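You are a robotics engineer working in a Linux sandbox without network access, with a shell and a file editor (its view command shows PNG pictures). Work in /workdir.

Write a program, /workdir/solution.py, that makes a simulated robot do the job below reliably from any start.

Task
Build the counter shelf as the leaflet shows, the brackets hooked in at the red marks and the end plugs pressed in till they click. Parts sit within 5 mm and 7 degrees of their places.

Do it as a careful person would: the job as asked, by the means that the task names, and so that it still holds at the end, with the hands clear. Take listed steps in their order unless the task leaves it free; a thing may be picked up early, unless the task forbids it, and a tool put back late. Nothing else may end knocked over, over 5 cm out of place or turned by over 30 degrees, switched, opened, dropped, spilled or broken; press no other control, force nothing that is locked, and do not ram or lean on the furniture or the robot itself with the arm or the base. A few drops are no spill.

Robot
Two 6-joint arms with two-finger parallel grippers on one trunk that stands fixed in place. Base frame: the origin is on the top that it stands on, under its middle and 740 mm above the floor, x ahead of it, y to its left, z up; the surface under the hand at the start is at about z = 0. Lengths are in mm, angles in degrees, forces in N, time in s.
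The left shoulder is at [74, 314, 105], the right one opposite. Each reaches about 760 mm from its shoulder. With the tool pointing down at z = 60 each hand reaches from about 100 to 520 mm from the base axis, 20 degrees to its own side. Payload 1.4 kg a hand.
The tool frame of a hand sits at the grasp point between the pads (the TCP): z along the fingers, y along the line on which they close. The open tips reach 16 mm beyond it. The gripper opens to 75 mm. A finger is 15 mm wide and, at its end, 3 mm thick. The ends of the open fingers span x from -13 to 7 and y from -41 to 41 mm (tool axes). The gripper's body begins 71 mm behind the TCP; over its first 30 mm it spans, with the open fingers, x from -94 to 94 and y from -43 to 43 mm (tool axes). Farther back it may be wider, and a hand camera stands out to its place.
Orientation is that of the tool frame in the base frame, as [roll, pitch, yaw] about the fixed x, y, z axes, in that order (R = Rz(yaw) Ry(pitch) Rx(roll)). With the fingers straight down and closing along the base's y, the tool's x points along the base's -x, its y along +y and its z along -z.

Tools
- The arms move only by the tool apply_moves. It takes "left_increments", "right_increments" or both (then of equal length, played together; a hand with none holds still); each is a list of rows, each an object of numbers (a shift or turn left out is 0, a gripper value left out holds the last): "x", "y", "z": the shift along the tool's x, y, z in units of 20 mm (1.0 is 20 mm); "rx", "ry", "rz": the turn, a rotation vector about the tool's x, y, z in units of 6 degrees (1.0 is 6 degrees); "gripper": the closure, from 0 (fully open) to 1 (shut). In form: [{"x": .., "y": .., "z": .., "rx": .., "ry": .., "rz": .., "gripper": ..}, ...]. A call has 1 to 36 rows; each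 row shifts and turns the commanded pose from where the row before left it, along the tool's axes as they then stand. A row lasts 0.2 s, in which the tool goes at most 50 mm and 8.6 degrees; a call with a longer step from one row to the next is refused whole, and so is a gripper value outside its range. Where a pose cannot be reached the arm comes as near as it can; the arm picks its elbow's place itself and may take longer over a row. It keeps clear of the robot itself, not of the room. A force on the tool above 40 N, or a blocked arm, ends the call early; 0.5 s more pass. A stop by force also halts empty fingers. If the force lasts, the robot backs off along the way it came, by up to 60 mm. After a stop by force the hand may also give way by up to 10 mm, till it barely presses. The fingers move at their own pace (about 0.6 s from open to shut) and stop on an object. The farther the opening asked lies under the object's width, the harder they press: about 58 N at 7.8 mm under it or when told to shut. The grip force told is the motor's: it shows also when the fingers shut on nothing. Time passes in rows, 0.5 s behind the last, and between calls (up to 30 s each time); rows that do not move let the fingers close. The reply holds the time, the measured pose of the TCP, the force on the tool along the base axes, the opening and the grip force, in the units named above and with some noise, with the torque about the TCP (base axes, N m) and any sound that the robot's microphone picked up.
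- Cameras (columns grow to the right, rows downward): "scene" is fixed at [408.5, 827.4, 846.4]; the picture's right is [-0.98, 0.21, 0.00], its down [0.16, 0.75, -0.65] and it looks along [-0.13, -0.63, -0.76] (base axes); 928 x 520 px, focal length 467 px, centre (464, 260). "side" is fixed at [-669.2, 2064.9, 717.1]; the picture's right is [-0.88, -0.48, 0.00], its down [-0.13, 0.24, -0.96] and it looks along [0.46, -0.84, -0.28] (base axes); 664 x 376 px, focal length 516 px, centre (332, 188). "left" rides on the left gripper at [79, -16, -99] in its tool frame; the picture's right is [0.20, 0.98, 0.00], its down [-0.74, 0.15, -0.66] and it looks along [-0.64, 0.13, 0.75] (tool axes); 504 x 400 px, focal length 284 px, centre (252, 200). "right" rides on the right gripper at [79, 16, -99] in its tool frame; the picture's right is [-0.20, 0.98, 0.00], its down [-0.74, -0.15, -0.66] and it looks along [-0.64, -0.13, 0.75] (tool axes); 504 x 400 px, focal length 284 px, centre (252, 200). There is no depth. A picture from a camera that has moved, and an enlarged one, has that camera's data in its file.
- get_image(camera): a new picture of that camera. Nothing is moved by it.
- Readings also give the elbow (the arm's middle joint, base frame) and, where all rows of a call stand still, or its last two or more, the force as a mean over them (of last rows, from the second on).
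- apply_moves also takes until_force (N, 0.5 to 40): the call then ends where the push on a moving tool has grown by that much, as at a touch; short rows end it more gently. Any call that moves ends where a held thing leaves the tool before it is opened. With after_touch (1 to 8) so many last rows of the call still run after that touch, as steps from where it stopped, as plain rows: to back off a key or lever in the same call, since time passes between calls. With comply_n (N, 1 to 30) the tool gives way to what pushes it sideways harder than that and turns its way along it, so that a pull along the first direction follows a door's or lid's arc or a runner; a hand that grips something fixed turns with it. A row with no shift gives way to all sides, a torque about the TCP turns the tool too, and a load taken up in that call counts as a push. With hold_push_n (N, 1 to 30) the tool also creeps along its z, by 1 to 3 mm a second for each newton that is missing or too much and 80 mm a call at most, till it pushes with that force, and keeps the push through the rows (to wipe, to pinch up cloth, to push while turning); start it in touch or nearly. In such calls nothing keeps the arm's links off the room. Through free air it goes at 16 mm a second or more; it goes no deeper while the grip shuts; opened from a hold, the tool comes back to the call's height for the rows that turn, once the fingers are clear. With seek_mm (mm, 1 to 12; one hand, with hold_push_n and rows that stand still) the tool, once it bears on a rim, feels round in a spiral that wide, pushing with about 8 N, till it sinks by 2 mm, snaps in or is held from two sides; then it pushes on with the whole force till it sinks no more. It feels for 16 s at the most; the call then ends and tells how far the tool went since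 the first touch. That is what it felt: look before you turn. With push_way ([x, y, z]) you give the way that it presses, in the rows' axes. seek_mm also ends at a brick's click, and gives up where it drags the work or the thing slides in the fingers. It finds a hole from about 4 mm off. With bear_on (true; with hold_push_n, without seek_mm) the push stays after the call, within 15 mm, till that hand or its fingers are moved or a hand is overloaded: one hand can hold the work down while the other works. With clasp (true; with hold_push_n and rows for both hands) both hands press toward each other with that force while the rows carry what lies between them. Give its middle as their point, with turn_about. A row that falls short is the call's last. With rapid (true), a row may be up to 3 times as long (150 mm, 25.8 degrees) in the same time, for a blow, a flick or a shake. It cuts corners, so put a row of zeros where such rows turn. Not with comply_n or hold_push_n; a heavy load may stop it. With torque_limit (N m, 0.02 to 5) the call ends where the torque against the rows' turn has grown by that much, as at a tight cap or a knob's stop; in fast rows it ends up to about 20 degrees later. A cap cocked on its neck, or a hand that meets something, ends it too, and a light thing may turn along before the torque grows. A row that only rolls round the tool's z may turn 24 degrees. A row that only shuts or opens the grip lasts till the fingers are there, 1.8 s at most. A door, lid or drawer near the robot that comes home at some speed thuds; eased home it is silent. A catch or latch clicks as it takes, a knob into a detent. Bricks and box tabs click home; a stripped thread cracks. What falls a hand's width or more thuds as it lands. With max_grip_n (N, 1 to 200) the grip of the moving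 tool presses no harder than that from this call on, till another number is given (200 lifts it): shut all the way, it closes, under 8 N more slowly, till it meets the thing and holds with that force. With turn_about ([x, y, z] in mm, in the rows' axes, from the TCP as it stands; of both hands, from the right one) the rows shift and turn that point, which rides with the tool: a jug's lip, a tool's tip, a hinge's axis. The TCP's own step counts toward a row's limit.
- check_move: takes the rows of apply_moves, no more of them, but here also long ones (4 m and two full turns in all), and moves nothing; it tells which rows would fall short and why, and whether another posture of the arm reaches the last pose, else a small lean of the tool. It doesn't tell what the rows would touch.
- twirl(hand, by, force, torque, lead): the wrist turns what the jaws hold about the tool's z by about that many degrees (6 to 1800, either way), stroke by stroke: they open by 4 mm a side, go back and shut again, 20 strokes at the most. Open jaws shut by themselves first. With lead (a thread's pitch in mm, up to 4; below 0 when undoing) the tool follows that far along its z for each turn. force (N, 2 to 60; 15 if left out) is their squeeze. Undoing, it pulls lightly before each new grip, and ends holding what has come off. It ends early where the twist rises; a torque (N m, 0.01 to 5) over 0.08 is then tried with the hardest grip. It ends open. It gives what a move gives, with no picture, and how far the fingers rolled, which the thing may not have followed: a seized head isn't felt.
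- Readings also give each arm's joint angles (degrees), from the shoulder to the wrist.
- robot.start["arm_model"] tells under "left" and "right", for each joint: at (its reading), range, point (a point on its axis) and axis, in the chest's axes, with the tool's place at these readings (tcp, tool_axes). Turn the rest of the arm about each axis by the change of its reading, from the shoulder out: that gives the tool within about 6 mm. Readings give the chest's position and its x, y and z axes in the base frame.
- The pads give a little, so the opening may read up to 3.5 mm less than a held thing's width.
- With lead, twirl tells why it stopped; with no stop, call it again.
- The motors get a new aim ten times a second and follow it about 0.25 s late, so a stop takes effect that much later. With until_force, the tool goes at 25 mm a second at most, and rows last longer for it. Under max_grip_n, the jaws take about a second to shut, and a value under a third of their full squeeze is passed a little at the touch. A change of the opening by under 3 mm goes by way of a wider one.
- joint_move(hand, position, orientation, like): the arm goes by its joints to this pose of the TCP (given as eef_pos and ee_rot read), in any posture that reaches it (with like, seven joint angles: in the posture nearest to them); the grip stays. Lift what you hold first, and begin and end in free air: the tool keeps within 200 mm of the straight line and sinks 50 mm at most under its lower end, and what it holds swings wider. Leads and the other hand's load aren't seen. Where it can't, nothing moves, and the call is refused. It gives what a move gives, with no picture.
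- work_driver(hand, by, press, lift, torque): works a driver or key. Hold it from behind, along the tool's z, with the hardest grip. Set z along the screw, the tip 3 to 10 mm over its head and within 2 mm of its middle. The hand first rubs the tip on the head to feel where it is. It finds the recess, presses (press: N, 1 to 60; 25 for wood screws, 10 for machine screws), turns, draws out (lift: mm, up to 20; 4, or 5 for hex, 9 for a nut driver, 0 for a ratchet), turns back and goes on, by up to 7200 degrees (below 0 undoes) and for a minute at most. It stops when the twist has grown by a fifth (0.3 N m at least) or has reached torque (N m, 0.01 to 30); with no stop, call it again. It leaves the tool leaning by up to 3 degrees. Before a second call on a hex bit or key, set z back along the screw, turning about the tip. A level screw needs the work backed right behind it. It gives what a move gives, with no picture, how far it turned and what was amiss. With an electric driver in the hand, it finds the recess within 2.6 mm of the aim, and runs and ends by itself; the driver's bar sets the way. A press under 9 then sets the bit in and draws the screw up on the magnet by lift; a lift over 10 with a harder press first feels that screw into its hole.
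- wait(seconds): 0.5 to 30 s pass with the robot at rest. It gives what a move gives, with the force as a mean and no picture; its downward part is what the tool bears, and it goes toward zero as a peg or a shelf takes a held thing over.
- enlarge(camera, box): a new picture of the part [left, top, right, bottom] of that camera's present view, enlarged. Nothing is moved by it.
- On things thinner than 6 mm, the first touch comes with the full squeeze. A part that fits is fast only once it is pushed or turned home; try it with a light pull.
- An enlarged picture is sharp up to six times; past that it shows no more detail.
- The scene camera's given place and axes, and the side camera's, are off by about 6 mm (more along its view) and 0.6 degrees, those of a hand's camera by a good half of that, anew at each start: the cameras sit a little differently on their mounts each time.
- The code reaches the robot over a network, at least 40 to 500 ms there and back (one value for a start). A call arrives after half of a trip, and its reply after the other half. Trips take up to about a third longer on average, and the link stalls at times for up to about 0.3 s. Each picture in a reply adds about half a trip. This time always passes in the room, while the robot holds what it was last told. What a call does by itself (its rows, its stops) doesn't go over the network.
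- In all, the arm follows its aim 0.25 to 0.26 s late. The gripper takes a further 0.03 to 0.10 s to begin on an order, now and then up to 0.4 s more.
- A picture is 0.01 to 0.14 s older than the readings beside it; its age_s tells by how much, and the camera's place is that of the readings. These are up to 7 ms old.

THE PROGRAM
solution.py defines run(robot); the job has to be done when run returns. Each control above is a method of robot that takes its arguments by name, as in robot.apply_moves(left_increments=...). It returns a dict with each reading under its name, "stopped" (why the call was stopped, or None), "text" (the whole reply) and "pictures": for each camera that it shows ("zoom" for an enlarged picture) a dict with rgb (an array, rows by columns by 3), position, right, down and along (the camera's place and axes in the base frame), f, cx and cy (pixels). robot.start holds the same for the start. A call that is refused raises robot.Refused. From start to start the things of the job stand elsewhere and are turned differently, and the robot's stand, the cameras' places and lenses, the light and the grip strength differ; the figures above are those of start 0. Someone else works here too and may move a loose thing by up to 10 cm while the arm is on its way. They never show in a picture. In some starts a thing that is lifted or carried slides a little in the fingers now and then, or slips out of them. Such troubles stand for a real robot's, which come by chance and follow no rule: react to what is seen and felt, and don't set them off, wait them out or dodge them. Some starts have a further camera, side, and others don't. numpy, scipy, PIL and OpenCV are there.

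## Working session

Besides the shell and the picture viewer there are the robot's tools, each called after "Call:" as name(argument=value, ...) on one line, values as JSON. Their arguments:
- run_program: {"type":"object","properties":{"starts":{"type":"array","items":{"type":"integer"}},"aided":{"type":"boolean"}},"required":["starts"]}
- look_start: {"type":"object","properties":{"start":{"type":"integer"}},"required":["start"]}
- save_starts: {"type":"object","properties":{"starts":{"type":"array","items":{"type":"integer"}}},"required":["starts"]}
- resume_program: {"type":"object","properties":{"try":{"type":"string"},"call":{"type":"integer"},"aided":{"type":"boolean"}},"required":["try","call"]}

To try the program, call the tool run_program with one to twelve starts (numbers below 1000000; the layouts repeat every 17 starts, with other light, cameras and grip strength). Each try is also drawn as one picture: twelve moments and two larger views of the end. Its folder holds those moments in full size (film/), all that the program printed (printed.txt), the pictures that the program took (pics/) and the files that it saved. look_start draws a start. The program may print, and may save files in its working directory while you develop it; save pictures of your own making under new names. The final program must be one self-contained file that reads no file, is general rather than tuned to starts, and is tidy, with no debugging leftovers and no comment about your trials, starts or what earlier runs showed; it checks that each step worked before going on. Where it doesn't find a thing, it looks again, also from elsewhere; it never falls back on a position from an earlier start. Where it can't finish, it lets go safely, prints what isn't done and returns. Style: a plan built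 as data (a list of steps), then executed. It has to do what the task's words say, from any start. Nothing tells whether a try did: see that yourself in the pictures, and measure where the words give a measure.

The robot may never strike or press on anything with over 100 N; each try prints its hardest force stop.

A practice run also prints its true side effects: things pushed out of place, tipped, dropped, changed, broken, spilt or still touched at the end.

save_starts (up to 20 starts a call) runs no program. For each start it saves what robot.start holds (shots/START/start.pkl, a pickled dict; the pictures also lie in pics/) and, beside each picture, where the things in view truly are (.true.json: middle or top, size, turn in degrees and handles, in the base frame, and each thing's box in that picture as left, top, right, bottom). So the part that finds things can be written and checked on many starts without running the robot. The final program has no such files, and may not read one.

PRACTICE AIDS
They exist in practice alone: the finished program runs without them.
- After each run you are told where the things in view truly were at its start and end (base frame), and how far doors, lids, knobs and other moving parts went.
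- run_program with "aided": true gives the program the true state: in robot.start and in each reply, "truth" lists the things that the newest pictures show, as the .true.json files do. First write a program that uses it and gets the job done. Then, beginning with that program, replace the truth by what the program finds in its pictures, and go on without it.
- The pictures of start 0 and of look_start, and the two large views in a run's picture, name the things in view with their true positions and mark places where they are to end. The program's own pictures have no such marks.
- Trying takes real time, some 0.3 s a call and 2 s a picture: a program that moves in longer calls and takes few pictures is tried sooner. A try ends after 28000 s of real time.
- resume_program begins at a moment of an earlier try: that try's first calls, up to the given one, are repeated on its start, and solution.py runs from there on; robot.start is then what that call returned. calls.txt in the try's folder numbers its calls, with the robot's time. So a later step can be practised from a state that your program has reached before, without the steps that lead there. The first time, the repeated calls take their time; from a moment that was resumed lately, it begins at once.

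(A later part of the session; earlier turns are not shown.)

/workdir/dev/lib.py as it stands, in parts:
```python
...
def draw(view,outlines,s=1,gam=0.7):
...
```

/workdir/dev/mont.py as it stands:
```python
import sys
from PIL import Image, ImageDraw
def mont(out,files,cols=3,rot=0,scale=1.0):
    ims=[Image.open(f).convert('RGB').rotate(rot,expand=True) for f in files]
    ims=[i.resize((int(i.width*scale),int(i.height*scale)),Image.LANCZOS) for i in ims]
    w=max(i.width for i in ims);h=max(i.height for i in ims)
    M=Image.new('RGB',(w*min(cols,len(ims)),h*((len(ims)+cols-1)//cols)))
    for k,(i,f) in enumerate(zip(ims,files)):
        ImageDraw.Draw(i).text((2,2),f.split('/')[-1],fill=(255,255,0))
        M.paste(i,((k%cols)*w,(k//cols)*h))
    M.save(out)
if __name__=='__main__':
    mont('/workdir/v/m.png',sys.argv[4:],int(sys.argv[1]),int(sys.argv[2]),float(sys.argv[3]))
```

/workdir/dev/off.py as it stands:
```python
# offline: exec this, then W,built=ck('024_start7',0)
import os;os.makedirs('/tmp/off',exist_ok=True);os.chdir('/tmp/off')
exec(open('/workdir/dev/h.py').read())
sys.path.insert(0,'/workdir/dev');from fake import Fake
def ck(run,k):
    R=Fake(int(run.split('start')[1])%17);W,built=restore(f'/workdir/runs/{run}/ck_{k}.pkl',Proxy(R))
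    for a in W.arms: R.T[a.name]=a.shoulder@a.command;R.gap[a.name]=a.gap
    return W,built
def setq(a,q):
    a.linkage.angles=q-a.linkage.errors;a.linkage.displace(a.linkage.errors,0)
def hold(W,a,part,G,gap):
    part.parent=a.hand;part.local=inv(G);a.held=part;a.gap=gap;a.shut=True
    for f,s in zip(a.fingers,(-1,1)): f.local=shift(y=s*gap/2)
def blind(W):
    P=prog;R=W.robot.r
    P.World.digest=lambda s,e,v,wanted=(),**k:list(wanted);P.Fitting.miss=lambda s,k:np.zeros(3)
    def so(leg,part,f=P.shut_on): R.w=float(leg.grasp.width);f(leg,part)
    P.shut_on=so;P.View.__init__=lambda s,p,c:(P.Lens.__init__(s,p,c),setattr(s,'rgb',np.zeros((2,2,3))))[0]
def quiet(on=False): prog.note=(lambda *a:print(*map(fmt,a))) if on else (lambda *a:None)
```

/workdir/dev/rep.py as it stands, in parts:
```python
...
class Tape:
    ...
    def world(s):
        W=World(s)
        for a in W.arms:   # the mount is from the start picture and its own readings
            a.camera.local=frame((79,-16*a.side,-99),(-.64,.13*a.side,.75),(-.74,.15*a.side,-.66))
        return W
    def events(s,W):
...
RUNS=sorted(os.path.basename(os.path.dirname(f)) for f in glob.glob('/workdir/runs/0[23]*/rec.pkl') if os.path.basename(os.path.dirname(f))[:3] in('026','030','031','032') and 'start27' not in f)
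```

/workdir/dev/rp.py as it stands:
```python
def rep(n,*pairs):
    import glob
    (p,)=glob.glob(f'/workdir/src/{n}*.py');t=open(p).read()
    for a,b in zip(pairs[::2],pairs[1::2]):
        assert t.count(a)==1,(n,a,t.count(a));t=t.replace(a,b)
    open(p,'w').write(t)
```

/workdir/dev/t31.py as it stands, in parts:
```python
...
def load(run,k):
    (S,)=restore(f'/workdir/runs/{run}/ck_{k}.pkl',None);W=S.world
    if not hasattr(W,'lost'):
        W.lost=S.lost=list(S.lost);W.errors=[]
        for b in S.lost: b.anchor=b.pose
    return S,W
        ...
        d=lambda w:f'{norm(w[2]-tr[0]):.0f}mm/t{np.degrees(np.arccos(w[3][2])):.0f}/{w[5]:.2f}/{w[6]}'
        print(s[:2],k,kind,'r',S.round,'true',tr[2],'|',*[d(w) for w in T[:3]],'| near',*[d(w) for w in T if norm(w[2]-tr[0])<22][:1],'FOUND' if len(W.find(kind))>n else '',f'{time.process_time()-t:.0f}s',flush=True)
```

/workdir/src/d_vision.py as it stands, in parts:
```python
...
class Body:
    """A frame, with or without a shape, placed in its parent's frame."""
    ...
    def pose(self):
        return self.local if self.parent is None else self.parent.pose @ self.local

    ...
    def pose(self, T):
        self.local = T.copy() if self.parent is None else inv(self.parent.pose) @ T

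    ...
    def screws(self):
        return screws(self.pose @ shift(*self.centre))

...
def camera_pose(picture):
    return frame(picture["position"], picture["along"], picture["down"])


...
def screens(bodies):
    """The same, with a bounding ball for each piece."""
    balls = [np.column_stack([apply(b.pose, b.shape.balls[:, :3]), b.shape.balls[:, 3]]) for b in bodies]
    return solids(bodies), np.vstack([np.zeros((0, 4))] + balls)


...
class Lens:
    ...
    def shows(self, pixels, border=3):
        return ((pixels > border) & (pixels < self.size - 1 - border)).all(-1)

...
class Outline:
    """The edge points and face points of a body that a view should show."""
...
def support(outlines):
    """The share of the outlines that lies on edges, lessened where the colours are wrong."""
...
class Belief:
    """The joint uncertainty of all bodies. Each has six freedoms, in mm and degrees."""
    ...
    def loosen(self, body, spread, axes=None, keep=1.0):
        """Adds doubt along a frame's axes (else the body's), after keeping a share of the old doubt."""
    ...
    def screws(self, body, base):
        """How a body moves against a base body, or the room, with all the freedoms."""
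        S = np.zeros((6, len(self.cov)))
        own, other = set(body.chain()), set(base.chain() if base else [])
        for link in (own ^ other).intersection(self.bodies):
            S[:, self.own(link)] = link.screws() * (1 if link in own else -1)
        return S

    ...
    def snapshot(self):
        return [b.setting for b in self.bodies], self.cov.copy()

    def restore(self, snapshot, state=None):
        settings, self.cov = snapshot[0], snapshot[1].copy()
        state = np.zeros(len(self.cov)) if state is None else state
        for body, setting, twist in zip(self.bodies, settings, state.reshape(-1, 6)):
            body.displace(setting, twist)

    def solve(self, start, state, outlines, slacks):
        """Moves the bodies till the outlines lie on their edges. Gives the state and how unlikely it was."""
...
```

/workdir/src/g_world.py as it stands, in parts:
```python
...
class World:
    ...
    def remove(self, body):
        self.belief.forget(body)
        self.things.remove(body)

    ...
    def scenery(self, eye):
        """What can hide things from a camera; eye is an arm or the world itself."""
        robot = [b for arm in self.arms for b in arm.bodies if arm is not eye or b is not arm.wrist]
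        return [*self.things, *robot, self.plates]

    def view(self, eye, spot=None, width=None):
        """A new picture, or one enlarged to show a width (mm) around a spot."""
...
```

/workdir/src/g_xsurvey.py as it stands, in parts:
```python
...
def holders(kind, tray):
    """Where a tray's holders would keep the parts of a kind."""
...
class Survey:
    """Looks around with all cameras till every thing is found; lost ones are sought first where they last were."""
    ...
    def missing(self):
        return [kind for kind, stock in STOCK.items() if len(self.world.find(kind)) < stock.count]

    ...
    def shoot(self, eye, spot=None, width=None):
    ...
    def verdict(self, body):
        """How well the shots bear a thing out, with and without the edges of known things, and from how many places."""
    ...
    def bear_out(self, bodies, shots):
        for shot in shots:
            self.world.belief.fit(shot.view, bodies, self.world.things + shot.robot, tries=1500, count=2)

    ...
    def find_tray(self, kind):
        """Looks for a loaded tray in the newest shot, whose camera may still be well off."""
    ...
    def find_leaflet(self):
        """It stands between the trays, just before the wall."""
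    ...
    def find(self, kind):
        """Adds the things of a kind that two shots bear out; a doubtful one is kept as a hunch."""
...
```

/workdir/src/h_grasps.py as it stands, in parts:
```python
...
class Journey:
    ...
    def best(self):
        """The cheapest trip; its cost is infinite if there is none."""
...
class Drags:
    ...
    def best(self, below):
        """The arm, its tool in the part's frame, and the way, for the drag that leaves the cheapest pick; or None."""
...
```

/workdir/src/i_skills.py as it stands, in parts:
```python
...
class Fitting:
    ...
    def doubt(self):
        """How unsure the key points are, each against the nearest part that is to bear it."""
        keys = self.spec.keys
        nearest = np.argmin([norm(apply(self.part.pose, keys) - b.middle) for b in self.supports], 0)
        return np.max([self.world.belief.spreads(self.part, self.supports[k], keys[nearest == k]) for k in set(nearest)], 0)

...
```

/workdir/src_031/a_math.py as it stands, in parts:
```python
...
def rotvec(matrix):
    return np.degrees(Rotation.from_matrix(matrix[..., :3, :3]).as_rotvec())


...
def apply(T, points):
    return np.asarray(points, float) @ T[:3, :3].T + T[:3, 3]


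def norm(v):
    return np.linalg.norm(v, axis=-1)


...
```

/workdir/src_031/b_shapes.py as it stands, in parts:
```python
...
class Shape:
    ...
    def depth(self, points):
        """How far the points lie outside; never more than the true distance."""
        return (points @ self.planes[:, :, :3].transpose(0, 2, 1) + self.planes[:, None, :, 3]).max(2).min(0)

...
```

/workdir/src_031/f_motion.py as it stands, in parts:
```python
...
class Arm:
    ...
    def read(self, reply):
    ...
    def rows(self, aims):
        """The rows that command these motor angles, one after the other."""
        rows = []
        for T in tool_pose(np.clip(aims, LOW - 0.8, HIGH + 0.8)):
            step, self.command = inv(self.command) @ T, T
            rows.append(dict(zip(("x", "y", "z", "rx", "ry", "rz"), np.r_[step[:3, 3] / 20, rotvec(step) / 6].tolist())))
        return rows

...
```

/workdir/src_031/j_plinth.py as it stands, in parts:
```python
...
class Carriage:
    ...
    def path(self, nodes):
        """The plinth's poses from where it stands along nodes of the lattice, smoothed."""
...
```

```bash
cd /workdir; cat > dev/t33.py <<'EOF'
# true scene camera from true things
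exec(open('/workdir/dev/rep.py').read())
D=[];out={}
for run in RUNS:
    tp=Tape(run,14);W=tp.world();quiet();views=[]
    for t in tp.truth:
        if t.name in TRAYS+('upright','board','plinth'): W.add(t.name,t.pose,(.4,.4,.2,.1,.1,.3))
    for n,eye in tp.events(W):
        if eye is W: views.append((W.view(W),[Body(b.name,b.shape,b.pose) for b in W.scenery(W) if b not in W.things]))
    W.belief.loosen(W.camera,(6,6,20,.6,.6,.6));start=W.belief.snapshot();best=(-1,)
    for first in range(min(4,len(views))):
        W.belief.restore(start);sup=[]
        for v,rb in views[first:]+views[:first]:
            o=W.belief.fit(v,W.things,W.things+rb,tries=20000,count=8);sup.append(support(o)*len(o))
        if sum(sup)>best[0]: best=(sum(sup),W.camera.pose,sup)
    C0=camera_pose(tp.start['pictures']['scene']);E=inv(C0)@best[1];d=np.r_[E[:3,3],rotvec(E)];D.append(d);out[run]=best[1]
    print(run,fmt(d),fmt(np.array(best[2])),flush=True)
print(np.std(D,0),np.mean(D,0));print(np.corrcoef(np.array(D).T));pickle.dump(out,open('/workdir/dev/truecam.pkl','wb'))
EOF
export OMP_NUM_THREADS=1; timeout 570 python3 dev/t33.py 2>&1 | tail -42
```

```text
026_start34 [-5.6 1.5 -3.5 0.4 0.5 -0.2] [2.3 3.0 2.3 3.1 3.0 2.4]
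026_start36 [1.6 -6.3 -9.4 0.1 -0.2 -0.4] [2.8 2.9 2.5 2.4 2.7 4.2]
026_start37 [2.5 3.0 -4.4 -0.6 0.3 -0.5] [2.7 3.4 2.6 2.5 2.7 3.3]
026_start38 [-7.2 -4.2 -8.7 -0.0 0.3 -0.4] [2.4 2.5 2.7 2.0]
026_start40 [-1.7 1.1 -17.1 -0.0 0.5 -0.8] [2.8 3.5 3.0 2.7 2.8]
026_start41 [1.0 1.6 9.4 -0.3 0.5 0.2] [2.5 2.6 2.7 2.5 2.7]
030_start102 [-6.9 -6.5 -12.9 -0.0 0.6 -0.1] [3.5 2.7 2.6 2.6 4.4]
030_start105 [0.3 -3.1 10.9 0.5 0.0 -0.2] [2.5 3.0 2.2 1.9 1.3 2.3 2.0]
030_start106 [2.4 -1.6 -8.7 0.4 0.1 -0.3] [3.3 2.6 2.6 2.6 2.5 4.5]
030_start110 [6.4 13.5 -2.5 0.4 -0.2 0.5] [2.6 2.7 2.8 2.5 2.6]
030_start113 [7.3 0.8 6.3 0.1 0.0 -0.5] [4.4 2.7 2.8 2.1 2.2 2.8 4.3]
030_start114 [1.9 0.6 6.6 -0.3 0.4 -0.8] [3.0 1.7 3.6 4.3 3.0]
030_start116 [-5.1 -3.0 -3.2 0.1 -0.3 -0.3] [4.2 2.7 2.4 2.8 2.7 2.7 2.7]
031_start0 [-5.8 1.6 -7.6 -0.2 0.1 0.2] [2.9 2.9 2.3 1.7]
031_start1 [-3.0 -0.3 -18.5 0.1 0.1 0.3] [2.6 1.3 2.7 2.7 2.7]
031_start14 [-5.1 -1.7 23.3 -0.7 0.2 -0.0] [2.0 2.5 1.9 2.2 2.7]
031_start2 [1.1 -11.4 3.5 -0.8 -0.3 -0.7] [2.8 2.8 3.3 2.8 1.8 2.8]
031_start4 [-2.6 7.2 5.5 0.0 -0.4 -0.5] [1.7 2.8 2.8 2.1 2.0 2.2]
031_start5 [5.3 -4.6 11.4 0.6 -0.3 0.6] [2.7 2.1 1.7 2.1 2.5 2.7]
031_start6 [-2.5 0.9 -5.1 -0.8 -0.6 -0.2] [3.0 2.6 3.0 2.9 2.9 4.6 3.0]
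031_start7 [4.4 -6.5 4.1 -1.0 0.6 0.5] [2.6 2.7 2.6 2.6 2.5 2.6 2.7]
031_start9 [-2.9 -0.4 -2.8 -0.9 0.3 -0.5] [2.7 2.0 3.4 2.7 2.4]
032_start17 [0.8 1.8 -1.7 0.4 -0.3 0.2] [2.3 1.8 2.7 2.5 3.0 2.9]
032_start19 [-4.3 -5.0 0.9 0.4 0.2 -0.1] [2.7 1.7 2.4 2.6 2.4 2.5]
032_start20 [-4.1 -2.5 -7.5 -0.5 0.4 0.5] [2.7 2.7 2.7 2.7 2.7 2.7 2.7]
032_start21 [2.9 -4.8 6.6 -0.8 0.2 0.0] [2.5 2.5 1.8 2.6 2.7 2.7]
032_start22 [6.2 -9.8 -8.5 0.0 0.7 0.4] [2.8 2.8 2.8 2.9 2.9 2.8]
032_start23 [-6.8 -0.8 -5.9 0.0 -0.2 0.3] [2.7 2.7 2.8 2.8 2.7 2.8 2.7]
032_start25 [3.0 -0.7 -1.8 -0.4 0.6 0.2] [2.3 2.0 1.7 2.7 2.6 2.7]
032_start26 [4.8 -4.9 -1.5 0.7 0.7 0.4] [2.5 2.6 2.5 2.0 2.5 2.0]
032_start31 [4.1 -7.8 -11.1 -0.2 -0.3 -0.1] [1.6 1.9 1.4 2.3 2.4]
[4.36 4.83 8.89 0.48 0.36 0.4 ] [-0.25 -1.68 -1.75 -0.11  0.14 -0.06]
[[ 1.   -0.04  0.21  0.08  0.04  0.16]
 [-0.04  1.    0.05  0.15 -0.19 -0.  ]
 [ 0.21  0.05  1.   -0.14 -0.08  0.04]
 [ 0.08  0.15 -0.14  1.   -0.08  0.18]
 [ 0.04 -0.19 -0.08 -0.08  1.    0.12]
 [ 0.16 -0.    0.04  0.18  0.12  1.  ]]
```

```bash
cd /workdir; cat > dev/t34.py <<'EOF'
# true hand camera poses from true things, each picture on its own
exec(open('/workdir/dev/rep.py').read())
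out={};TC=pickle.load(open('/workdir/dev/truecam.pkl','rb'))
for run in RUNS[int(sys.argv[1])::2]:
    tp=Tape(run,16);W=tp.world();quiet();W.camera.local=TC[run];rows=[]
    for t in tp.truth:
        if t.name in TRAYS+('upright','board','plinth','rail','plug') or t.name=='bracket' and not t.odd: W.add(t.name,t.pose,(.3,.3,.2,.1,.1,.2))
    for n,eye in tp.events(W):
        if eye is W: continue
        v=W.view(eye);start=W.belief.snapshot();W.belief.loosen(eye.hand,(3,.6))
        o=W.belief.fit(v,W.things,W.scenery(eye),tries=20000,count=8)
        w=sum(x.weight.sum() for x in o);cam=Body('c',None,None,eye.camera);d=W.belief.doubt(eye.camera,None,eye.camera.pose[None,:3,3])
        rows.append((n,eye.name,eye.camera.pose,support(o),w,d,eye.linkage.angles.copy(),eye.camera.local.copy()))
        W.belief.restore(start)
    out[run]=rows;print(run,*[f'{r[1][0]}{r[3]:.2f}/{r[4]:.0f}/{r[5]:.1f}' for r in rows],flush=True)
pickle.dump(out,open(f'/workdir/dev/truehand{sys.argv[1]}.pkl','wb'))
EOF
export OMP_NUM_THREADS=1; (timeout 570 python3 dev/t34.py 0 > /tmp/a.txt 2>&1 &  timeout 570 python3 dev/t34.py 1 > /tmp/b.txt 2>&1; wait); cat /tmp/a.txt /tmp/b.txt | grep "start\(41\|5\|6\|20\|21\|25\|22\|1\) \|Error"
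```

```text
031_start1 r0.73/292/1.7 r0.69/410/0.4 r0.77/162/0.7 r0.75/231/2.3 l0.80/177/2.1 l0.80/83/3.6 l0.77/130/2.2 l0.84/75/4.6
031_start5 l0.75/278/0.5 l0.63/273/0.6 l0.69/262/0.8 r0.70/138/0.6 l0.80/146/1.7 l0.68/320/1.5 r0.76/131/1.9 r0.72/244/1.2
032_start20 l0.72/247/0.7 r0.65/286/1.1 l0.86/29/2.5 r0.75/242/1.5 l0.69/230/1.3 l0.74/192/1.0 l0.64/201/1.0 l0.67/250/1.4
032_start22 r0.71/269/1.3 l0.82/182/0.6 r0.70/263/3.0 r0.69/266/1.5 l0.79/196/1.5 r0.75/90/2.2 r0.72/133/1.1 l0.70/239/1.7 l0.88/54/3.4
032_start25 l0.76/283/0.5 l0.69/264/0.7 l0.85/86/1.2 l0.74/308/1.6 r0.80/207/1.6 l0.00/0/43.1 r0.72/115/2.6 l0.70/84/3.9 l0.67/10/15.5
026_start41 l0.79/244/1.6 r0.70/313/0.4 l0.66/145/2.0 r0.73/256/1.3 r0.91/61/3.8 r0.85/131/1.2 r0.77/130/2.5 r0.88/85/2.8 r0.90/83/2.7 r0.81/129/1.4
031_start6 r0.74/339/0.9 r0.80/105/0.8 r0.71/325/2.0 l0.75/290/0.9 l0.82/188/1.4 l0.80/174/1.7 r0.83/20/4.6 r0.82/147/1.1
032_start21 r0.70/311/1.2 l0.70/228/1.1 r0.66/270/1.1 r0.66/281/0.6 l0.82/230/1.6 l0.80/213/1.7 r0.65/237/1.2 l0.84/66/3.8 l0.97/23/3.6
```

```bash
cd /workdir; cat > dev/t32.py <<'EOF'
exec(open('/workdir/dev/rep.py').read())
TC=pickle.load(open('/workdir/dev/truecam.pkl','rb'));TH={**pickle.load(open('/workdir/dev/truehand0.pkl','rb')),**pickle.load(open('/workdir/dev/truehand1.pkl','rb'))}
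V=os.environ.get('V');tot=[]
def errs(W,tp):
    return ' '.join(f"{b.name[:3]}{norm(b.middle-t.middle):.0f}" for b in W.things for t in tp.truth if t.name==b.name in FIXTURES[:3])
def rel(W,tp,eye,C,view):
    """error in the picture (mm across the view) of each tray that shows"""
    out=[]
    for t in tp.truth:
        for b in W.find(t.name) if t.name in TRAYS else ():
            P=t.shape.point[::9];a=apply(inv(C)@t.pose,P);c=apply(inv(eye.camera.pose)@b.pose,P);k=view.shows(view.centre+view.f*a[:,:2]/a[:,2:])&(a[:,2]>0)
            if k.mean()>.12: out.append((t.name[0],np.sqrt((norm((a[:,:2]/a[:,2:]-c[:,:2]/c[:,2:])*a[:,2:])[k]**2).mean()),W.belief.doubt(b,eye.camera,apply(b.pose,P[k]))))
    return out
sel=[r for r in RUNS if len(sys.argv)<2 or any(r.endswith('start'+a) for a in sys.argv[1:])]
if os.environ.get('H'): sel=sel[int(os.environ['H'])::2]
for run in sel:
    tp=Tape(run,14);W=tp.world();S=Survey(W);out=[];quiet();t=time.process_time();th={r[0]:r for r in TH[run]};bad=0
    for n,eye in tp.events(W):
        C=TC[run] if eye is W else th[n][2];ok=eye is W or th[n][4]>60;v=W.view(eye);pre=rel(W,tp,eye,C,v)
        SEEN.clear();S.shoot(eye);s=''.join(f"{o.body.name[0]}{support([o])*10:.0f}" for o in SEEN)
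        for kind in TRAYS:
            if kind in S.missing():
                S.find_tray(kind)
                if kind not in S.missing(): s+='+'+kind[0]
        if not W.find('leaflet') and not set(TRAYS)&set(S.missing()): S.find_leaflet()
        post=rel(W,tp,eye,C,v);f=lambda r:' '.join(f'{k}{e:.1f}({d:.1f})' for k,e,d in r)
        if V: print('  ',n,eye.camera.name,'' if ok else '?',f(pre),'->',s,f(post),'|',errs(W,tp))
        worst=max([e for k,e,d in post],default=0)*ok;out.append(f"{eye.camera.name[0]}{worst:.0f}");bad+=worst>4
    tot.append(bad);print(run,*out,'|',errs(W,tp),'bad',bad,f'{time.process_time()-t:.0f}s',flush=True)
print('TOTAL',sum(tot),sum(b>0 for b in tot))
EOF
export OMP_NUM_THREADS=1; V=1 timeout 560 python3 dev/t32.py 5 6 20 21 25 41 2>&1 | tail -100
```

```text
   17 scene   -> +r r0.5(1.5) | rig12
   20 left   -> +l l0.8(3.8) | rig17 lef8
   21 scene  r0.4(1.3) -> r6u8b8 r0.4(1.1) | rig18 lef8
   24 right  r19.0(46.3) l23.8(51.7) -> u7l5u8b7 r20.3(5.4) l0.6(2.4) | rig22 lef5
   25 scene  l19.9(3.6) -> l4b5 l17.6(1.5) | rig18 lef5
   29 left  l4.5(13.4) -> l5u6b7 l1.0(2.9) | rig19 lef5
   30 scene  r0.4(1.1) -> r6u5b9 r0.5(1.0) | rig19 lef5
   33 right  r23.0(7.7) -> r4u6b7 r11.2(2.2) | rig14 lef6
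   34 right  r11.8(2.1) -> r4b10 r11.1(1.8) | rig12 lef6
   35 right  r9.5(2.0) -> u6b7 r9.6(2.0) | rig12 lef6
   36 scene  r0.5(1.4) -> r6u8b9 r0.5(1.0) | rig13 lef6
   39 right  r9.4(4.4) -> r5u10b7 r5.8(2.1) | rig12 lef6
   40 right  r6.2(1.9) -> r5u10b8 r6.5(1.6) | rig12 lef6
   41 right  r6.6(1.7) -> r5u10b6 r6.7(1.5) | rig12 lef6
026_start41 s0 l1 s0 r20 s18 l1 s0 r11 r11 r10 s0 r6 r7 r7 | rig12 lef6 bad 8 6s
   17 scene   -> +l l0.4(1.7) | lef18
   20 left   -> +r r0.7(2.3) | lef22 rig5
   21 scene  r11.2(6.8) ->  r11.2(6.8) | lef22 rig5
   24 left  r5.8(7.4) -> r5u6b8 r1.0(2.1) | lef19 rig4
   25 scene  r10.6(6.5) ->  r10.6(6.6) | lef19 rig4
   28 left  l15.7(12.6) -> l5u7b7 l1.5(2.5) | lef6 rig5
   29 scene  l0.4(1.7) -> l5u8b8 l0.3(1.4) | lef6 rig5
   32 right  r6.9(42.5) l24.4(47.9) -> l6u8r7u6 r3.4(5.8) l1.9(3.4) | lef7 rig3
   35 left  l2.6(7.7) -> l7u8b9 l0.4(2.3) | lef8 rig3
   36 scene  l0.2(1.5) -> l5u8b8 l0.3(1.3) | lef8 rig3
   39 left  l0.8(7.7) -> l6u7b8 l1.1(1.8) | lef8 rig3
   42 right  r5.7(9.8) -> r5b7 r1.4(3.3) | lef7 rig3
   43 scene  r11.3(3.7) ->  r11.3(3.7) | lef7 rig3
   46 right  r0.6(4.8) -> r6u8b7 r0.5(2.1) | lef6 rig3
031_start5 s0 l1 s11 l1 s11 l1 s0 r3 l0 s0 l1 r1 s11 r1 | lef6 rig3 bad 3 6s
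   17 scene   -> +l l1.3(1.1) | lef31
   20 right   -> +r r1.2(2.4) | lef20 rig8
   21 scene  l1.2(1.2) -> l7u9b8 l1.3(0.9) | lef20 rig8
   24 right  r9.3(6.4) -> u8b10 r2.9(4.7) | lef23 rig6
   25 scene  l1.3(1.1) -> l7u9b7 l1.3(0.8) | lef24 rig6
   28 right  r2.5(6.1) -> r6u6b9 r0.9(2.6) | lef25 rig4
   29 scene  r32.1(4.1) ->  r32.1(4.1) | lef25 rig4
   32 left  r12.0(47.3) -> r7u8b9 r0.5(2.5) | lef25 rig4
   35 left  l18.7(11.8) -> l5u8b9 l0.7(1.8) | lef17 rig7
   36 scene  l1.3(1.1) -> l7u9b7 l1.5(0.8) | lef17 rig7
   39 left  l3.8(6.1) -> l6u8b9 l0.3(1.7) | lef16 rig7
   40 scene  l1.4(0.9) -> l7u9b7 l1.5(0.8) | lef16 rig7
   41 scene  r29.8(3.6) ->  r29.8(3.6) | lef16 rig7
   44 right ?  -> r9b8  | lef16 rig6
031_start6 s1 r1 s1 r3 s1 r1 s32 l1 l1 s1 l0 s1 s30 r0 | lef16 rig6 bad 2 6s
   17 scene   -> +l l2.1(1.3) | lef7
   20 left   -> +r r1.0(3.0) | lef18 rig21
   21 scene  l2.0(1.2) -> l6u9b7 l2.0(0.9) | lef18 rig21
   24 right  r23.6(32.8) -> l10r5u7b10 r1.8(2.8) | lef22 rig12
   25 scene  l2.0(1.1) -> l6u9b8 l2.0(0.9) | lef22 rig12
   28 left ?  ->   | lef22 rig12
   29 scene  r38.9(7.0) ->  r38.9(7.0) | lef22 rig12
   33 right  r15.7(17.8) -> r7u7b9 r0.5(2.2) | lef23 rig9
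   36 left  l25.0(8.9) -> u6 l29.1(5.6) | lef26 rig12
   37 scene  l2.0(1.1) -> l6u9b8 l2.0(0.8) | lef26 rig12
   40 left  l24.2(6.9) -> u6b6 l26.6(3.5) | lef26 rig11
   41 scene  l1.9(1.0) -> l6u9b7 l1.9(0.8) | lef26 rig11
   42 scene  l2.0(0.8) -> l6u8b7 l2.0(0.8) | lef26 rig11
   45 left  l25.4(7.4) -> u6 l24.2(5.1) | lef26 rig11
032_start20 s2 l1 s2 r2 s2 l0 s39 r1 l29 s2 l27 s2 s2 l24 | lef26 rig11 bad 4 6s
   15 scene   -> +l l1.4(1.7) | lef14
   18 right   -> +r r0.9(2.3) | lef17 rig1
   19 scene  l1.3(1.6) -> l6u8b7 l1.5(1.0) | lef18 rig1
   22 left  r15.5(39.3) -> r7u8 r1.2(3.3) | lef17 rig2
   23 scene  r27.2(8.6) ->  r27.2(8.6) | lef17 rig2
   26 right  r4.0(8.8) -> r5u8b8 r1.6(2.3) | lef17 rig3
   27 scene  l1.7(1.1) -> l6u8b7 l1.9(0.9) | lef17 rig3
   30 right  r7.5(7.4) -> r4u7b7 r0.9(2.7) | lef18 rig4
   33 left  l11.6(13.3) -> l6u9b9 l3.0(2.2) | lef11 rig5
   34 scene  l1.7(1.3) -> l6u9b7 l1.8(1.0) | lef10 rig5
   37 left  l4.1(9.0) -> l5u8b8 l1.2(2.0) | lef9 rig5
   38 scene  l1.7(1.1) -> l6u8b7 l1.7(1.0) | lef9 rig5
   41 right  r3.4(6.5) l8.1(9.7) -> r5u6b7 r0.7(2.0) l10.1(3.9) | lef9 rig5
   44 left  l7.9(7.9) -> l6b5 l7.1(3.1) | lef8 rig6
032_start21 s1 r1 s2 l1 s27 r2 s2 r1 l3 s2 l1 s2 r10 l7 | lef8 rig6 bad 3 6s
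   15 scene   -> +l l0.2(1.3) | lef16
   18 left   -> +r r1.2(2.5) | lef19 rig3
   19 scene  r22.1(17.4) -> r6u9b7 r0.9(1.7) | lef6 rig8
   22 left  l5.1(8.2) -> l6u7b6 l0.6(2.2) | lef4 rig6
   23 scene  l0.2(1.3) -> l6u8b9 l0.3(1.2) | lef4 rig6
   26 left  r1.1(5.0) -> r8u8 r0.7(1.6) | lef3 rig5
   27 scene  r0.9(1.7) -> r6u8b6 r0.9(1.4) | lef3 rig5
   31 left  l2.9(16.5) -> l7u8b9 l1.6(1.9) | lef1 rig4
   34 right  r11.1(33.2) -> r5u8b9 r0.5(2.2) | lef1 rig2
   37 left ?  ->   | lef1 rig2
   38 scene   -> l7b9  | lef1 rig2
   39 scene  l0.2(1.3) -> l7u8b9 l0.3(1.0) | lef1 rig2
   42 right  r6.0(7.9) -> r7b7 r0.6(3.0) | lef1 rig2
   45 left  l1.3(7.9) -> l8b6 l0.5(3.5) | lef1 rig2
032_start25 s0 l1 s1 l1 s0 l1 s1 l2 r1 l0 s0 s0 r1 l1 | lef1 rig2 bad 0 5s
TOTAL 20 5
```

```bash
cd /workdir; cat > dev/t35.py <<'EOF'
exec(open('/workdir/dev/rep.py').read())
TC=pickle.load(open('/workdir/dev/truecam.pkl','rb'))
for run in RUNS[int(sys.argv[1])::2]:
    tp=Tape(run,1);W=tp.world();S=Survey(W);quiet()
    for n,eye in tp.events(W): S.shoot(eye)
    s0=W.belief.snapshot();C0=W.camera.pose
    for kind in TRAYS:
        S.find_tray(kind)
        if W.things: break
    if not W.things: continue
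    def rep():
        b=W.things[0];t=next(t for t in tp.truth if t.name==b.name);E=inv(inv(TC[run])@t.pose)@inv(W.camera.pose)@b.pose
        Sx=np.linalg.solve(b.screws(),W.belief.screws(b,W.camera));sd=np.sqrt(np.diag(Sx@W.belief.cov@Sx.T))
        return f"rot {fmt(rotvec(E))} sd {sd[3]:.2f} {sd[4]:.2f} {sd[5]:.2f} abs {norm(b.middle-t.middle):.0f} sup "+' '.join(f'{S.verdict(x)[0]:.2f}' for x in W.things)
    a=rep()
    for b in list(W.things): W.remove(b)
    W.belief.restore(s0);W.camera.local=TC[run];t=next(t for t in tp.truth if t.name==kind)
    bs=[W.add(kind,t.pose,(15,15,.3,.1,.1,2.5))];bs+=[W.add(p,holders(p,kind)[0],(1,.4),bs[0]) for p in('upright','board')]
    g=Belief.guesses;Belief.guesses=lambda s,*a:[np.zeros(len(s.cov))];S.bear_out(bs,S.shots);Belief.guesses=g
    print(run[4:],a,'|',rep(),flush=True)
EOF
export OMP_NUM_THREADS=1; (timeout 570 python3 dev/t35.py 0 > /tmp/a.txt 2>&1 &  timeout 570 python3 dev/t35.py 1 > /tmp/b.txt 2>&1; wait); cat /tmp/a.txt /tmp/b.txt
```

```text
start37 rot [0.3 0.8 0.0] sd 0.06 0.09 0.03 abs 12 sup 0.55 0.85 0.74 | rot [0.3 0.7 0.0] sd 0.06 0.09 0.03 abs 5 sup 0.55 0.85 0.72
start40 rot [-0.4 0.1 -0.1] sd 0.07 0.10 0.04 abs 14 sup 0.61 0.82 0.70 | rot [-0.3 0.5 -0.0] sd 0.07 0.10 0.04 abs 7 sup 0.61 0.83 0.71
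start102 rot [-0.0 -0.3 -0.2] sd 0.16 0.16 0.11 abs 2 sup 0.72 0.82 0.71 | rot [-0.2 0.1 -0.0] sd 0.17 0.18 0.12 abs 2 sup 0.71 0.86 0.70
start106 rot [0.3 0.1 0.3] sd 0.19 0.23 0.19 abs 5 sup 0.48 0.76 0.96 | rot [0.3 0.2 0.1] sd 0.19 0.23 0.19 abs 3 sup 0.51 0.76 0.96
start113 rot [0.1 0.7 0.2] sd 0.06 0.09 0.05 abs 5 sup 0.68 0.78 0.71 | rot [0.1 0.7 0.2] sd 0.06 0.08 0.05 abs 8 sup 0.69 0.78 0.74
start116 rot [0.3 0.3 0.5] sd 0.06 0.08 0.06 abs 16 sup 0.66 0.74 0.68 | rot [0.2 0.3 0.5] sd 0.06 0.08 0.06 abs 4 sup 0.65 0.73 0.69
start1 rot [0.2 0.3 0.0] sd 0.09 0.12 0.03 abs 8 sup 0.59 0.84 0.72 | rot [0.1 -0.1 -0.0] sd 0.09 0.12 0.03 abs 1 sup 0.59 0.84 0.72
start2 rot [-0.2 0.9 0.1] sd 0.08 0.10 0.04 abs 10 sup 0.65 0.85 0.72 | rot [0.4 1.2 0.2] sd 0.09 0.10 0.04 abs 14 sup 0.64 0.84 0.72
start5 rot [-0.1 0.0 0.0] sd 0.08 0.08 0.07 abs 16 sup 0.47 0.76 0.82 | rot [0.0 -0.0 0.0] sd 0.09 0.07 0.07 abs 0 sup 0.46 0.76 0.82
start7 rot [-0.1 0.6 0.2] sd 0.08 0.08 0.06 abs 18 sup 0.56 0.80 0.76 | rot [0.1 0.4 0.1] sd 0.08 0.08 0.06 abs 7 sup 0.55 0.81 0.75
start20 rot [0.4 1.1 0.3] sd 0.06 0.09 0.05 abs 9 sup 0.57 0.85 0.75 | rot [0.5 1.2 0.4] sd 0.06 0.08 0.04 abs 10 sup 0.59 0.83 0.75
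start22 rot [-0.2 0.8 0.3] sd 0.06 0.08 0.03 abs 14 sup 0.67 0.78 0.75 | rot [-0.1 0.8 0.3] sd 0.06 0.08 0.03 abs 10 sup 0.67 0.77 0.71
start25 rot [0.1 -0.1 -0.2] sd 0.07 0.07 0.06 abs 17 sup 0.60 0.74 0.81 | rot [0.0 0.1 -0.1] sd 0.08 0.07 0.06 abs 1 sup 0.58 0.74 0.81
start31 rot [-0.1 0.1 0.1] sd 0.09 0.12 0.11 abs 9 sup 0.39 0.50 0.70 | rot [-0.2 0.3 0.1] sd 0.09 0.12 0.10 abs 7 sup 0.40 0.49 0.70
start36 rot [0.1 0.9 0.1] sd 0.07 0.10 0.04 abs 11 sup 0.59 0.85 0.76 | rot [0.3 0.7 0.2] sd 0.07 0.10 0.04 abs 7 sup 0.57 0.85 0.75
start41 rot [0.1 0.3 0.1] sd 0.08 0.08 0.06 abs 10 sup 0.54 0.77 0.93 | rot [0.1 0.5 0.1] sd 0.08 0.08 0.06 abs 7 sup 0.54 0.80 0.92
start105 rot [0.1 -0.1 -0.2] sd 0.08 0.08 0.07 abs 9 sup 0.51 0.84 0.86 | rot [-0.0 -0.1 -0.1] sd 0.08 0.08 0.07 abs 2 sup 0.49 0.83 0.86
start110 rot [0.7 -0.2 -0.4] sd 0.12 0.12 0.06 abs 18 sup 0.57 0.82 0.70 | rot [0.8 -0.1 -0.3] sd 0.12 0.12 0.06 abs 9 sup 0.55 0.81 0.70
start114 rot [-0.1 -0.0 0.2] sd 0.09 0.08 0.06 abs 5 sup 0.68 0.82 0.72 | rot [-0.1 -0.0 0.3] sd 0.10 0.08 0.08 abs 1 sup 0.68 0.82 0.72
start14 rot [0.1 0.4 0.1] sd 0.12 0.11 0.07 abs 10 sup 0.55 0.76 0.74 | rot [0.0 0.3 0.0] sd 0.12 0.11 0.08 abs 6 sup 0.56 0.77 0.74
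start4 rot [0.1 -0.3 0.4] sd 0.40 0.26 0.56 abs 17 sup 0.38 0.63 0.73 | rot [0.2 -0.3 0.2] sd 0.10 0.10 0.11 abs 6 sup 0.45 0.63 0.00
start6 rot [0.1 1.1 0.2] sd 0.05 0.08 0.04 abs 31 sup 0.71 0.88 0.72 | rot [0.1 0.9 0.2] sd 0.05 0.08 0.04 abs 11 sup 0.69 0.88 0.72
start9 rot [0.1 -0.4 -0.3] sd 0.10 0.09 0.09 abs 12 sup 0.60 0.77 0.82 | rot [0.2 -0.3 -0.3] sd 0.10 0.10 0.09 abs 3 sup 0.59 0.78 0.82
start19 rot [-0.3 0.1 0.1] sd 0.09 0.08 0.06 abs 3 sup 0.49 0.76 0.89 | rot [-0.2 0.2 0.1] sd 0.09 0.09 0.06 abs 6 sup 0.49 0.76 0.89
start21 rot [0.2 1.4 0.1] sd 0.11 0.11 0.05 abs 16 sup 0.55 0.84 0.73 | rot [0.0 -0.1 -0.2] sd 0.12 0.12 0.06 abs 2 sup 0.51 0.85 0.75
start23 rot [0.1 0.4 0.1] sd 0.09 0.08 0.06 abs 13 sup 0.59 0.77 0.92 | rot [0.1 0.3 0.1] sd 0.09 0.08 0.06 abs 6 sup 0.59 0.78 0.92
```

```bash
cd /workdir; cp -r src src_032; python3 - <<'EOF'
import sys;sys.path.insert(0,'dev')
from rp import rep
rep('d_','''        self.found = self.strength = None
''','''        self.found = self.strength = None
        self.trust = 1 / (1 + self.weight @ (depth[self.index] / FAR) ** 2)    # far off, many edges share their errors
''','''        weighted = A.T * (sure * self.weight / spread ** 2)''','''        weighted = A.T * (self.trust * sure * self.weight / spread ** 2)''','''BINS = 12
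''','''BINS, FAR = 12, float(__import__("os").environ.get("FAR", 2000))
''')
EOF
cat > dev/par.sh <<'EOF'
# par.sh script args: runs both halves
export OMP_NUM_THREADS=1; (H=0 timeout 570 python3 "$@" > /tmp/a.txt 2>&1 & H=1 timeout 570 python3 "$@" > /tmp/b.txt 2>&1; wait); cat /tmp/a.txt /tmp/b.txt
EOF
for F in 100000 3000 1500; do echo FAR $F; FAR=$F bash dev/par.sh dev/t32.py | grep -v "bad 0"; done
```

```text
FAR 100000
026_start34 s2 l1 s2 r2 s21 r1 s20 l1 l0 l0 s21 l1 s21 l0 | rig10 lef11 bad 4 6s
026_start37 s1 l1 s14 l1 s1 r1 s1 l21 l1 l1 s11 r2 r3 s11 | lef1 rig1 bad 4 5s
031_start2 s1 r1 s2 l0 s1 r1 s19 l1 l1 l1 s1 s20 l4 l0 | lef4 rig9 bad 2 6s
031_start5 s0 l1 s11 l1 s11 l2 s0 r4 l1 s0 l1 r4 s11 r3 | lef7 rig2 bad 4 7s
031_start7 s1 l1 s1 r2 s5 r15 s1 r2 r1 s1 r1 s1 s4 l2 | rig2 lef3 bad 3 6s
032_start20 s2 l1 s2 r2 s2 l0 s39 r1 l25 s2 l16 s2 s2 l19 | lef22 rig13 bad 4 6s
032_start25 s0 l1 s43 l19 s0 l0 s43 l39 r1 l0 s0 s0 r1 l45 | lef40 rig7 bad 5 5s
TOTAL 26 7
026_start36 s1 r1 s5 l1 s1 r1 s1 l0 l1 l0 s1 r1 s1 r1 | lef5 rig1 bad 1 5s
026_start41 s1 l1 s1 r18 s14 l1 s1 r1 r1 r1 s1 r0 r0 r0 | rig6 lef3 bad 2 5s
030_start114 s1 l1 s7 r2 s1 r3 s1 l1 l1 l1 s7 r2 l1 l0 | lef5 rig5 bad 2 6s
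031_start14 s0 r1 s4 r2 s1 r2 s1 r2 r0 s3 | rig4 lef2 bad 1 5s
031_start6 s1 r1 s1 r2 s1 r1 s32 l1 l1 s1 l1 s1 s28 r0 | lef17 rig5 bad 2 6s
032_start21 s2 r1 s2 l1 s33 r2 s2 r1 l3 s2 l1 s2 r15 l7 | lef12 rig8 bad 3 6s
032_start26 s0 l1 s1 r1 s1 r1 s12 r1 r0 l1 s2 s13 l1 l4 | rig2 lef2 bad 2 8s
TOTAL 13 7
FAR 3000
026_start34 s2 l1 s2 r1 s12 r1 s12 l1 l0 l0 s12 l1 s12 l1 | rig6 lef4 bad 4 6s
026_start37 s0 l1 s16 l1 s1 r1 s1 l20 l1 l1 s15 r1 r3 s15 | lef3 rig5 bad 4 6s
030_start102 s1 r1 s1 l5 s1 r1 s1 l1 s1 l1 l0 | lef1 rig2 bad 1 5s
031_start2 s1 r1 s1 l0 s1 r1 s15 l1 l0 l1 s1 s16 l3 l0 | lef3 rig8 bad 2 5s
031_start7 s1 l1 s0 r3 s5 r12 s1 r1 r0 s1 r1 s0 s4 l2 | rig1 lef2 bad 3 6s
032_start25 s0 l1 s16 l1 s0 l1 s14 l2 r1 l0 s0 s0 r1 l0 | lef7 rig7 bad 2 6s
TOTAL 16 6
026_start41 s0 l1 s0 r15 s18 l1 s1 r10 r10 r9 s0 r2 r1 r1 | rig5 lef4 bad 5 5s
030_start105 s0 r1 s0 l1 s4 l8 s4 l1 l0 s0 l0 s0 s3 r1 | lef6 rig1 bad 1 6s
030_start110 s1 l2 s1 r5 s1 l1 s1 l5 r1 r1 s1 | rig5 lef4 bad 2 6s
031_start0 s0 l1 s2 r1 s13 l1 s13 l1 | lef4 rig3 bad 2 7s
031_start6 s1 r1 s1 r1 s1 r1 s27 l1 l1 s1 l0 s1 s24 r0 | lef14 rig5 bad 2 6s
032_start21 s1 r1 s1 l1 s25 r1 s1 r1 l3 s1 l2 s1 r19 l7 | lef12 rig9 bad 3 6s
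032_start26 s0 l0 s0 r1 s0 r1 s14 r1 r1 l1 s0 s12 l4 l1 | rig5 lef6 bad 3 9s
TOTAL 18 7
FAR 1500
026_start34 s2 l1 s2 r1 s12 r1 s13 l1 l0 l0 s12 l1 s13 l1 | rig6 lef4 bad 4 6s
026_start37 s1 l1 s1 l1 s0 r1 s0 l5 l1 l1 s1 r1 r4 s1 | lef4 rig2 bad 1 6s
030_start102 s1 r0 s1 l8 s1 r1 s1 l3 s1 l2 l0 | lef4 rig1 bad 1 5s
030_start106 s1 l1 s0 r4 s0 l1 s0 r1 l1 l1 s1 l1 l0 s0 | rig1 lef1 bad 1 8s
030_start116 s1 l4 s1 r1 s4 l1 s1 r1 l1 s1 l1 s1 s2 r1 | lef3 rig2 bad 1 6s
031_start1 s0 r1 s0 r1 s0 r1 s8 r0 l0 l1 s0 l1 l0 | lef2 rig3 bad 1 5s
031_start7 s1 l1 s1 r3 s11 r15 s1 r2 r1 s0 r1 s0 s12 l1 | rig6 lef6 bad 3 6s
032_start20 s1 l1 s1 r2 s1 l0 s15 r1 l1 s1 l1 s1 s1 l1 | lef2 rig9 bad 1 6s
032_start25 s0 l1 s47 l39 s1 l1 s48 l5 r1 l0 s0 s1 r2 l15 | lef29 rig16 bad 5 6s
TOTAL 18 9
030_start114 s1 l1 s16 r1 s1 r1 s1 l2 l1 l1 s16 r1 l1 l0 | lef11 rig4 bad 2 6s
031_start0 s0 l3 s2 r2 s5 l5 s5 l1 | lef1 rig2 bad 3 6s
031_start6 s1 r1 s0 r2 s0 r1 s9 l1 l1 s0 l0 s0 s9 r0 | lef8 rig4 bad 2 6s
032_start19 s0 l1 s0 l1 s4 l5 s0 r0 r0 r1 s0 s4 r1 r1 | rig4 lef2 bad 2 6s
032_start21 s1 r1 s1 l1 s26 r1 s1 r1 l3 s1 l1 s1 r16 l4 | lef12 rig8 bad 3 7s
032_start26 s0 l0 s1 r1 s1 r1 s10 r1 r1 l1 s1 s10 l2 l0 | rig3 lef7 bad 2 9s
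TOTAL 14 6
```

```bash
cd /workdir; cat >> dev/t32.py <<'EOF'
EOF
python3 - <<'EOF'
s=open('/workdir/dev/t32.py').read()
s=s.replace("bad+=worst>4\n","bad+=worst>4\n        if worst>7 and os.environ.get('I') and bad<3: cv2.imwrite(f'/workdir/v/bad_{run[9:]}_{n}.jpg',np.ascontiguousarray(draw(S.shots[-1].view,[Outline(S.shots[-1].view,b,screens(W.things+S.shots[-1].robot)) for b in W.things if b.name!='leaflet'])[:,:,::-1]))\n")
open('/workdir/dev/t32.py','w').write(s)
EOF
rm -f v/bad_*; I=1 FAR=2000 bash dev/par.sh dev/t32.py | grep -v "bad 0"; ls v/bad_*; python3 dev/mont.py 4 0 0.5 v/bad_*
```

```text
026_start34 s2 l1 s2 r1 s13 r1 s13 l1 l0 l0 s13 l1 s13 l1 | rig7 lef4 bad 4 6s
026_start37 s0 l1 s16 l1 s1 r1 s1 l18 l1 l0 s15 r1 r3 s16 | lef3 rig5 bad 4 6s
030_start102 s1 r0 s1 l15 s1 r1 s1 l4 s1 l2 l0 | lef3 rig2 bad 2 5s
031_start2 s1 r1 s1 l0 s1 r2 s13 l1 l0 l1 s1 s14 l3 l0 | lef2 rig8 bad 2 6s
031_start7 s1 l1 s0 r3 s5 r12 s1 r1 r0 s1 r1 s0 s5 l1 | rig1 lef2 bad 3 7s
032_start25 s0 l1 s37 l31 s1 l1 s38 l14 r1 l0 s0 s1 r1 l12 | lef19 rig12 bad 5 6s
032_start31 s1 l0 s1 l9 s1 l4 s1 l3 l1 s1 r0 | lef4 rig3 bad 2 7s
TOTAL 22 7
026_start41 s0 l1 s0 r16 s18 l1 s1 r15 r14 r13 s1 r11 r11 r12 | rig13 lef3 bad 8 6s
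031_start0 s0 l2 s2 r1 s6 l2 s6 l1 | lef1 rig3 bad 2 7s
031_start6 s1 r1 s1 r2 s1 r1 s6 l0 l1 s1 l0 s1 s5 r0 | lef4 rig7 bad 2 6s
032_start19 s0 l1 s0 l1 s4 l5 s0 r0 r1 r1 s0 s3 r0 r1 | rig4 lef1 bad 1 6s
032_start26 s0 l0 s1 r1 s0 r1 s12 r1 r1 l1 s1 s12 l3 l1 | rig3 lef7 bad 2 9s
TOTAL 15 5
v/bad_102_22.jpg
v/bad_25_19.jpg
v/bad_25_22.jpg
v/bad_26_27.jpg
v/bad_26_38.jpg
v/bad_2_29.jpg
v/bad_2_41.jpg
v/bad_31_24.jpg
v/bad_34_23.jpg
v/bad_34_27.jpg
v/bad_37_21.jpg
v/bad_37_32.jpg
v/bad_41_24.jpg
v/bad_41_25.jpg
v/bad_7_28.jpg
```

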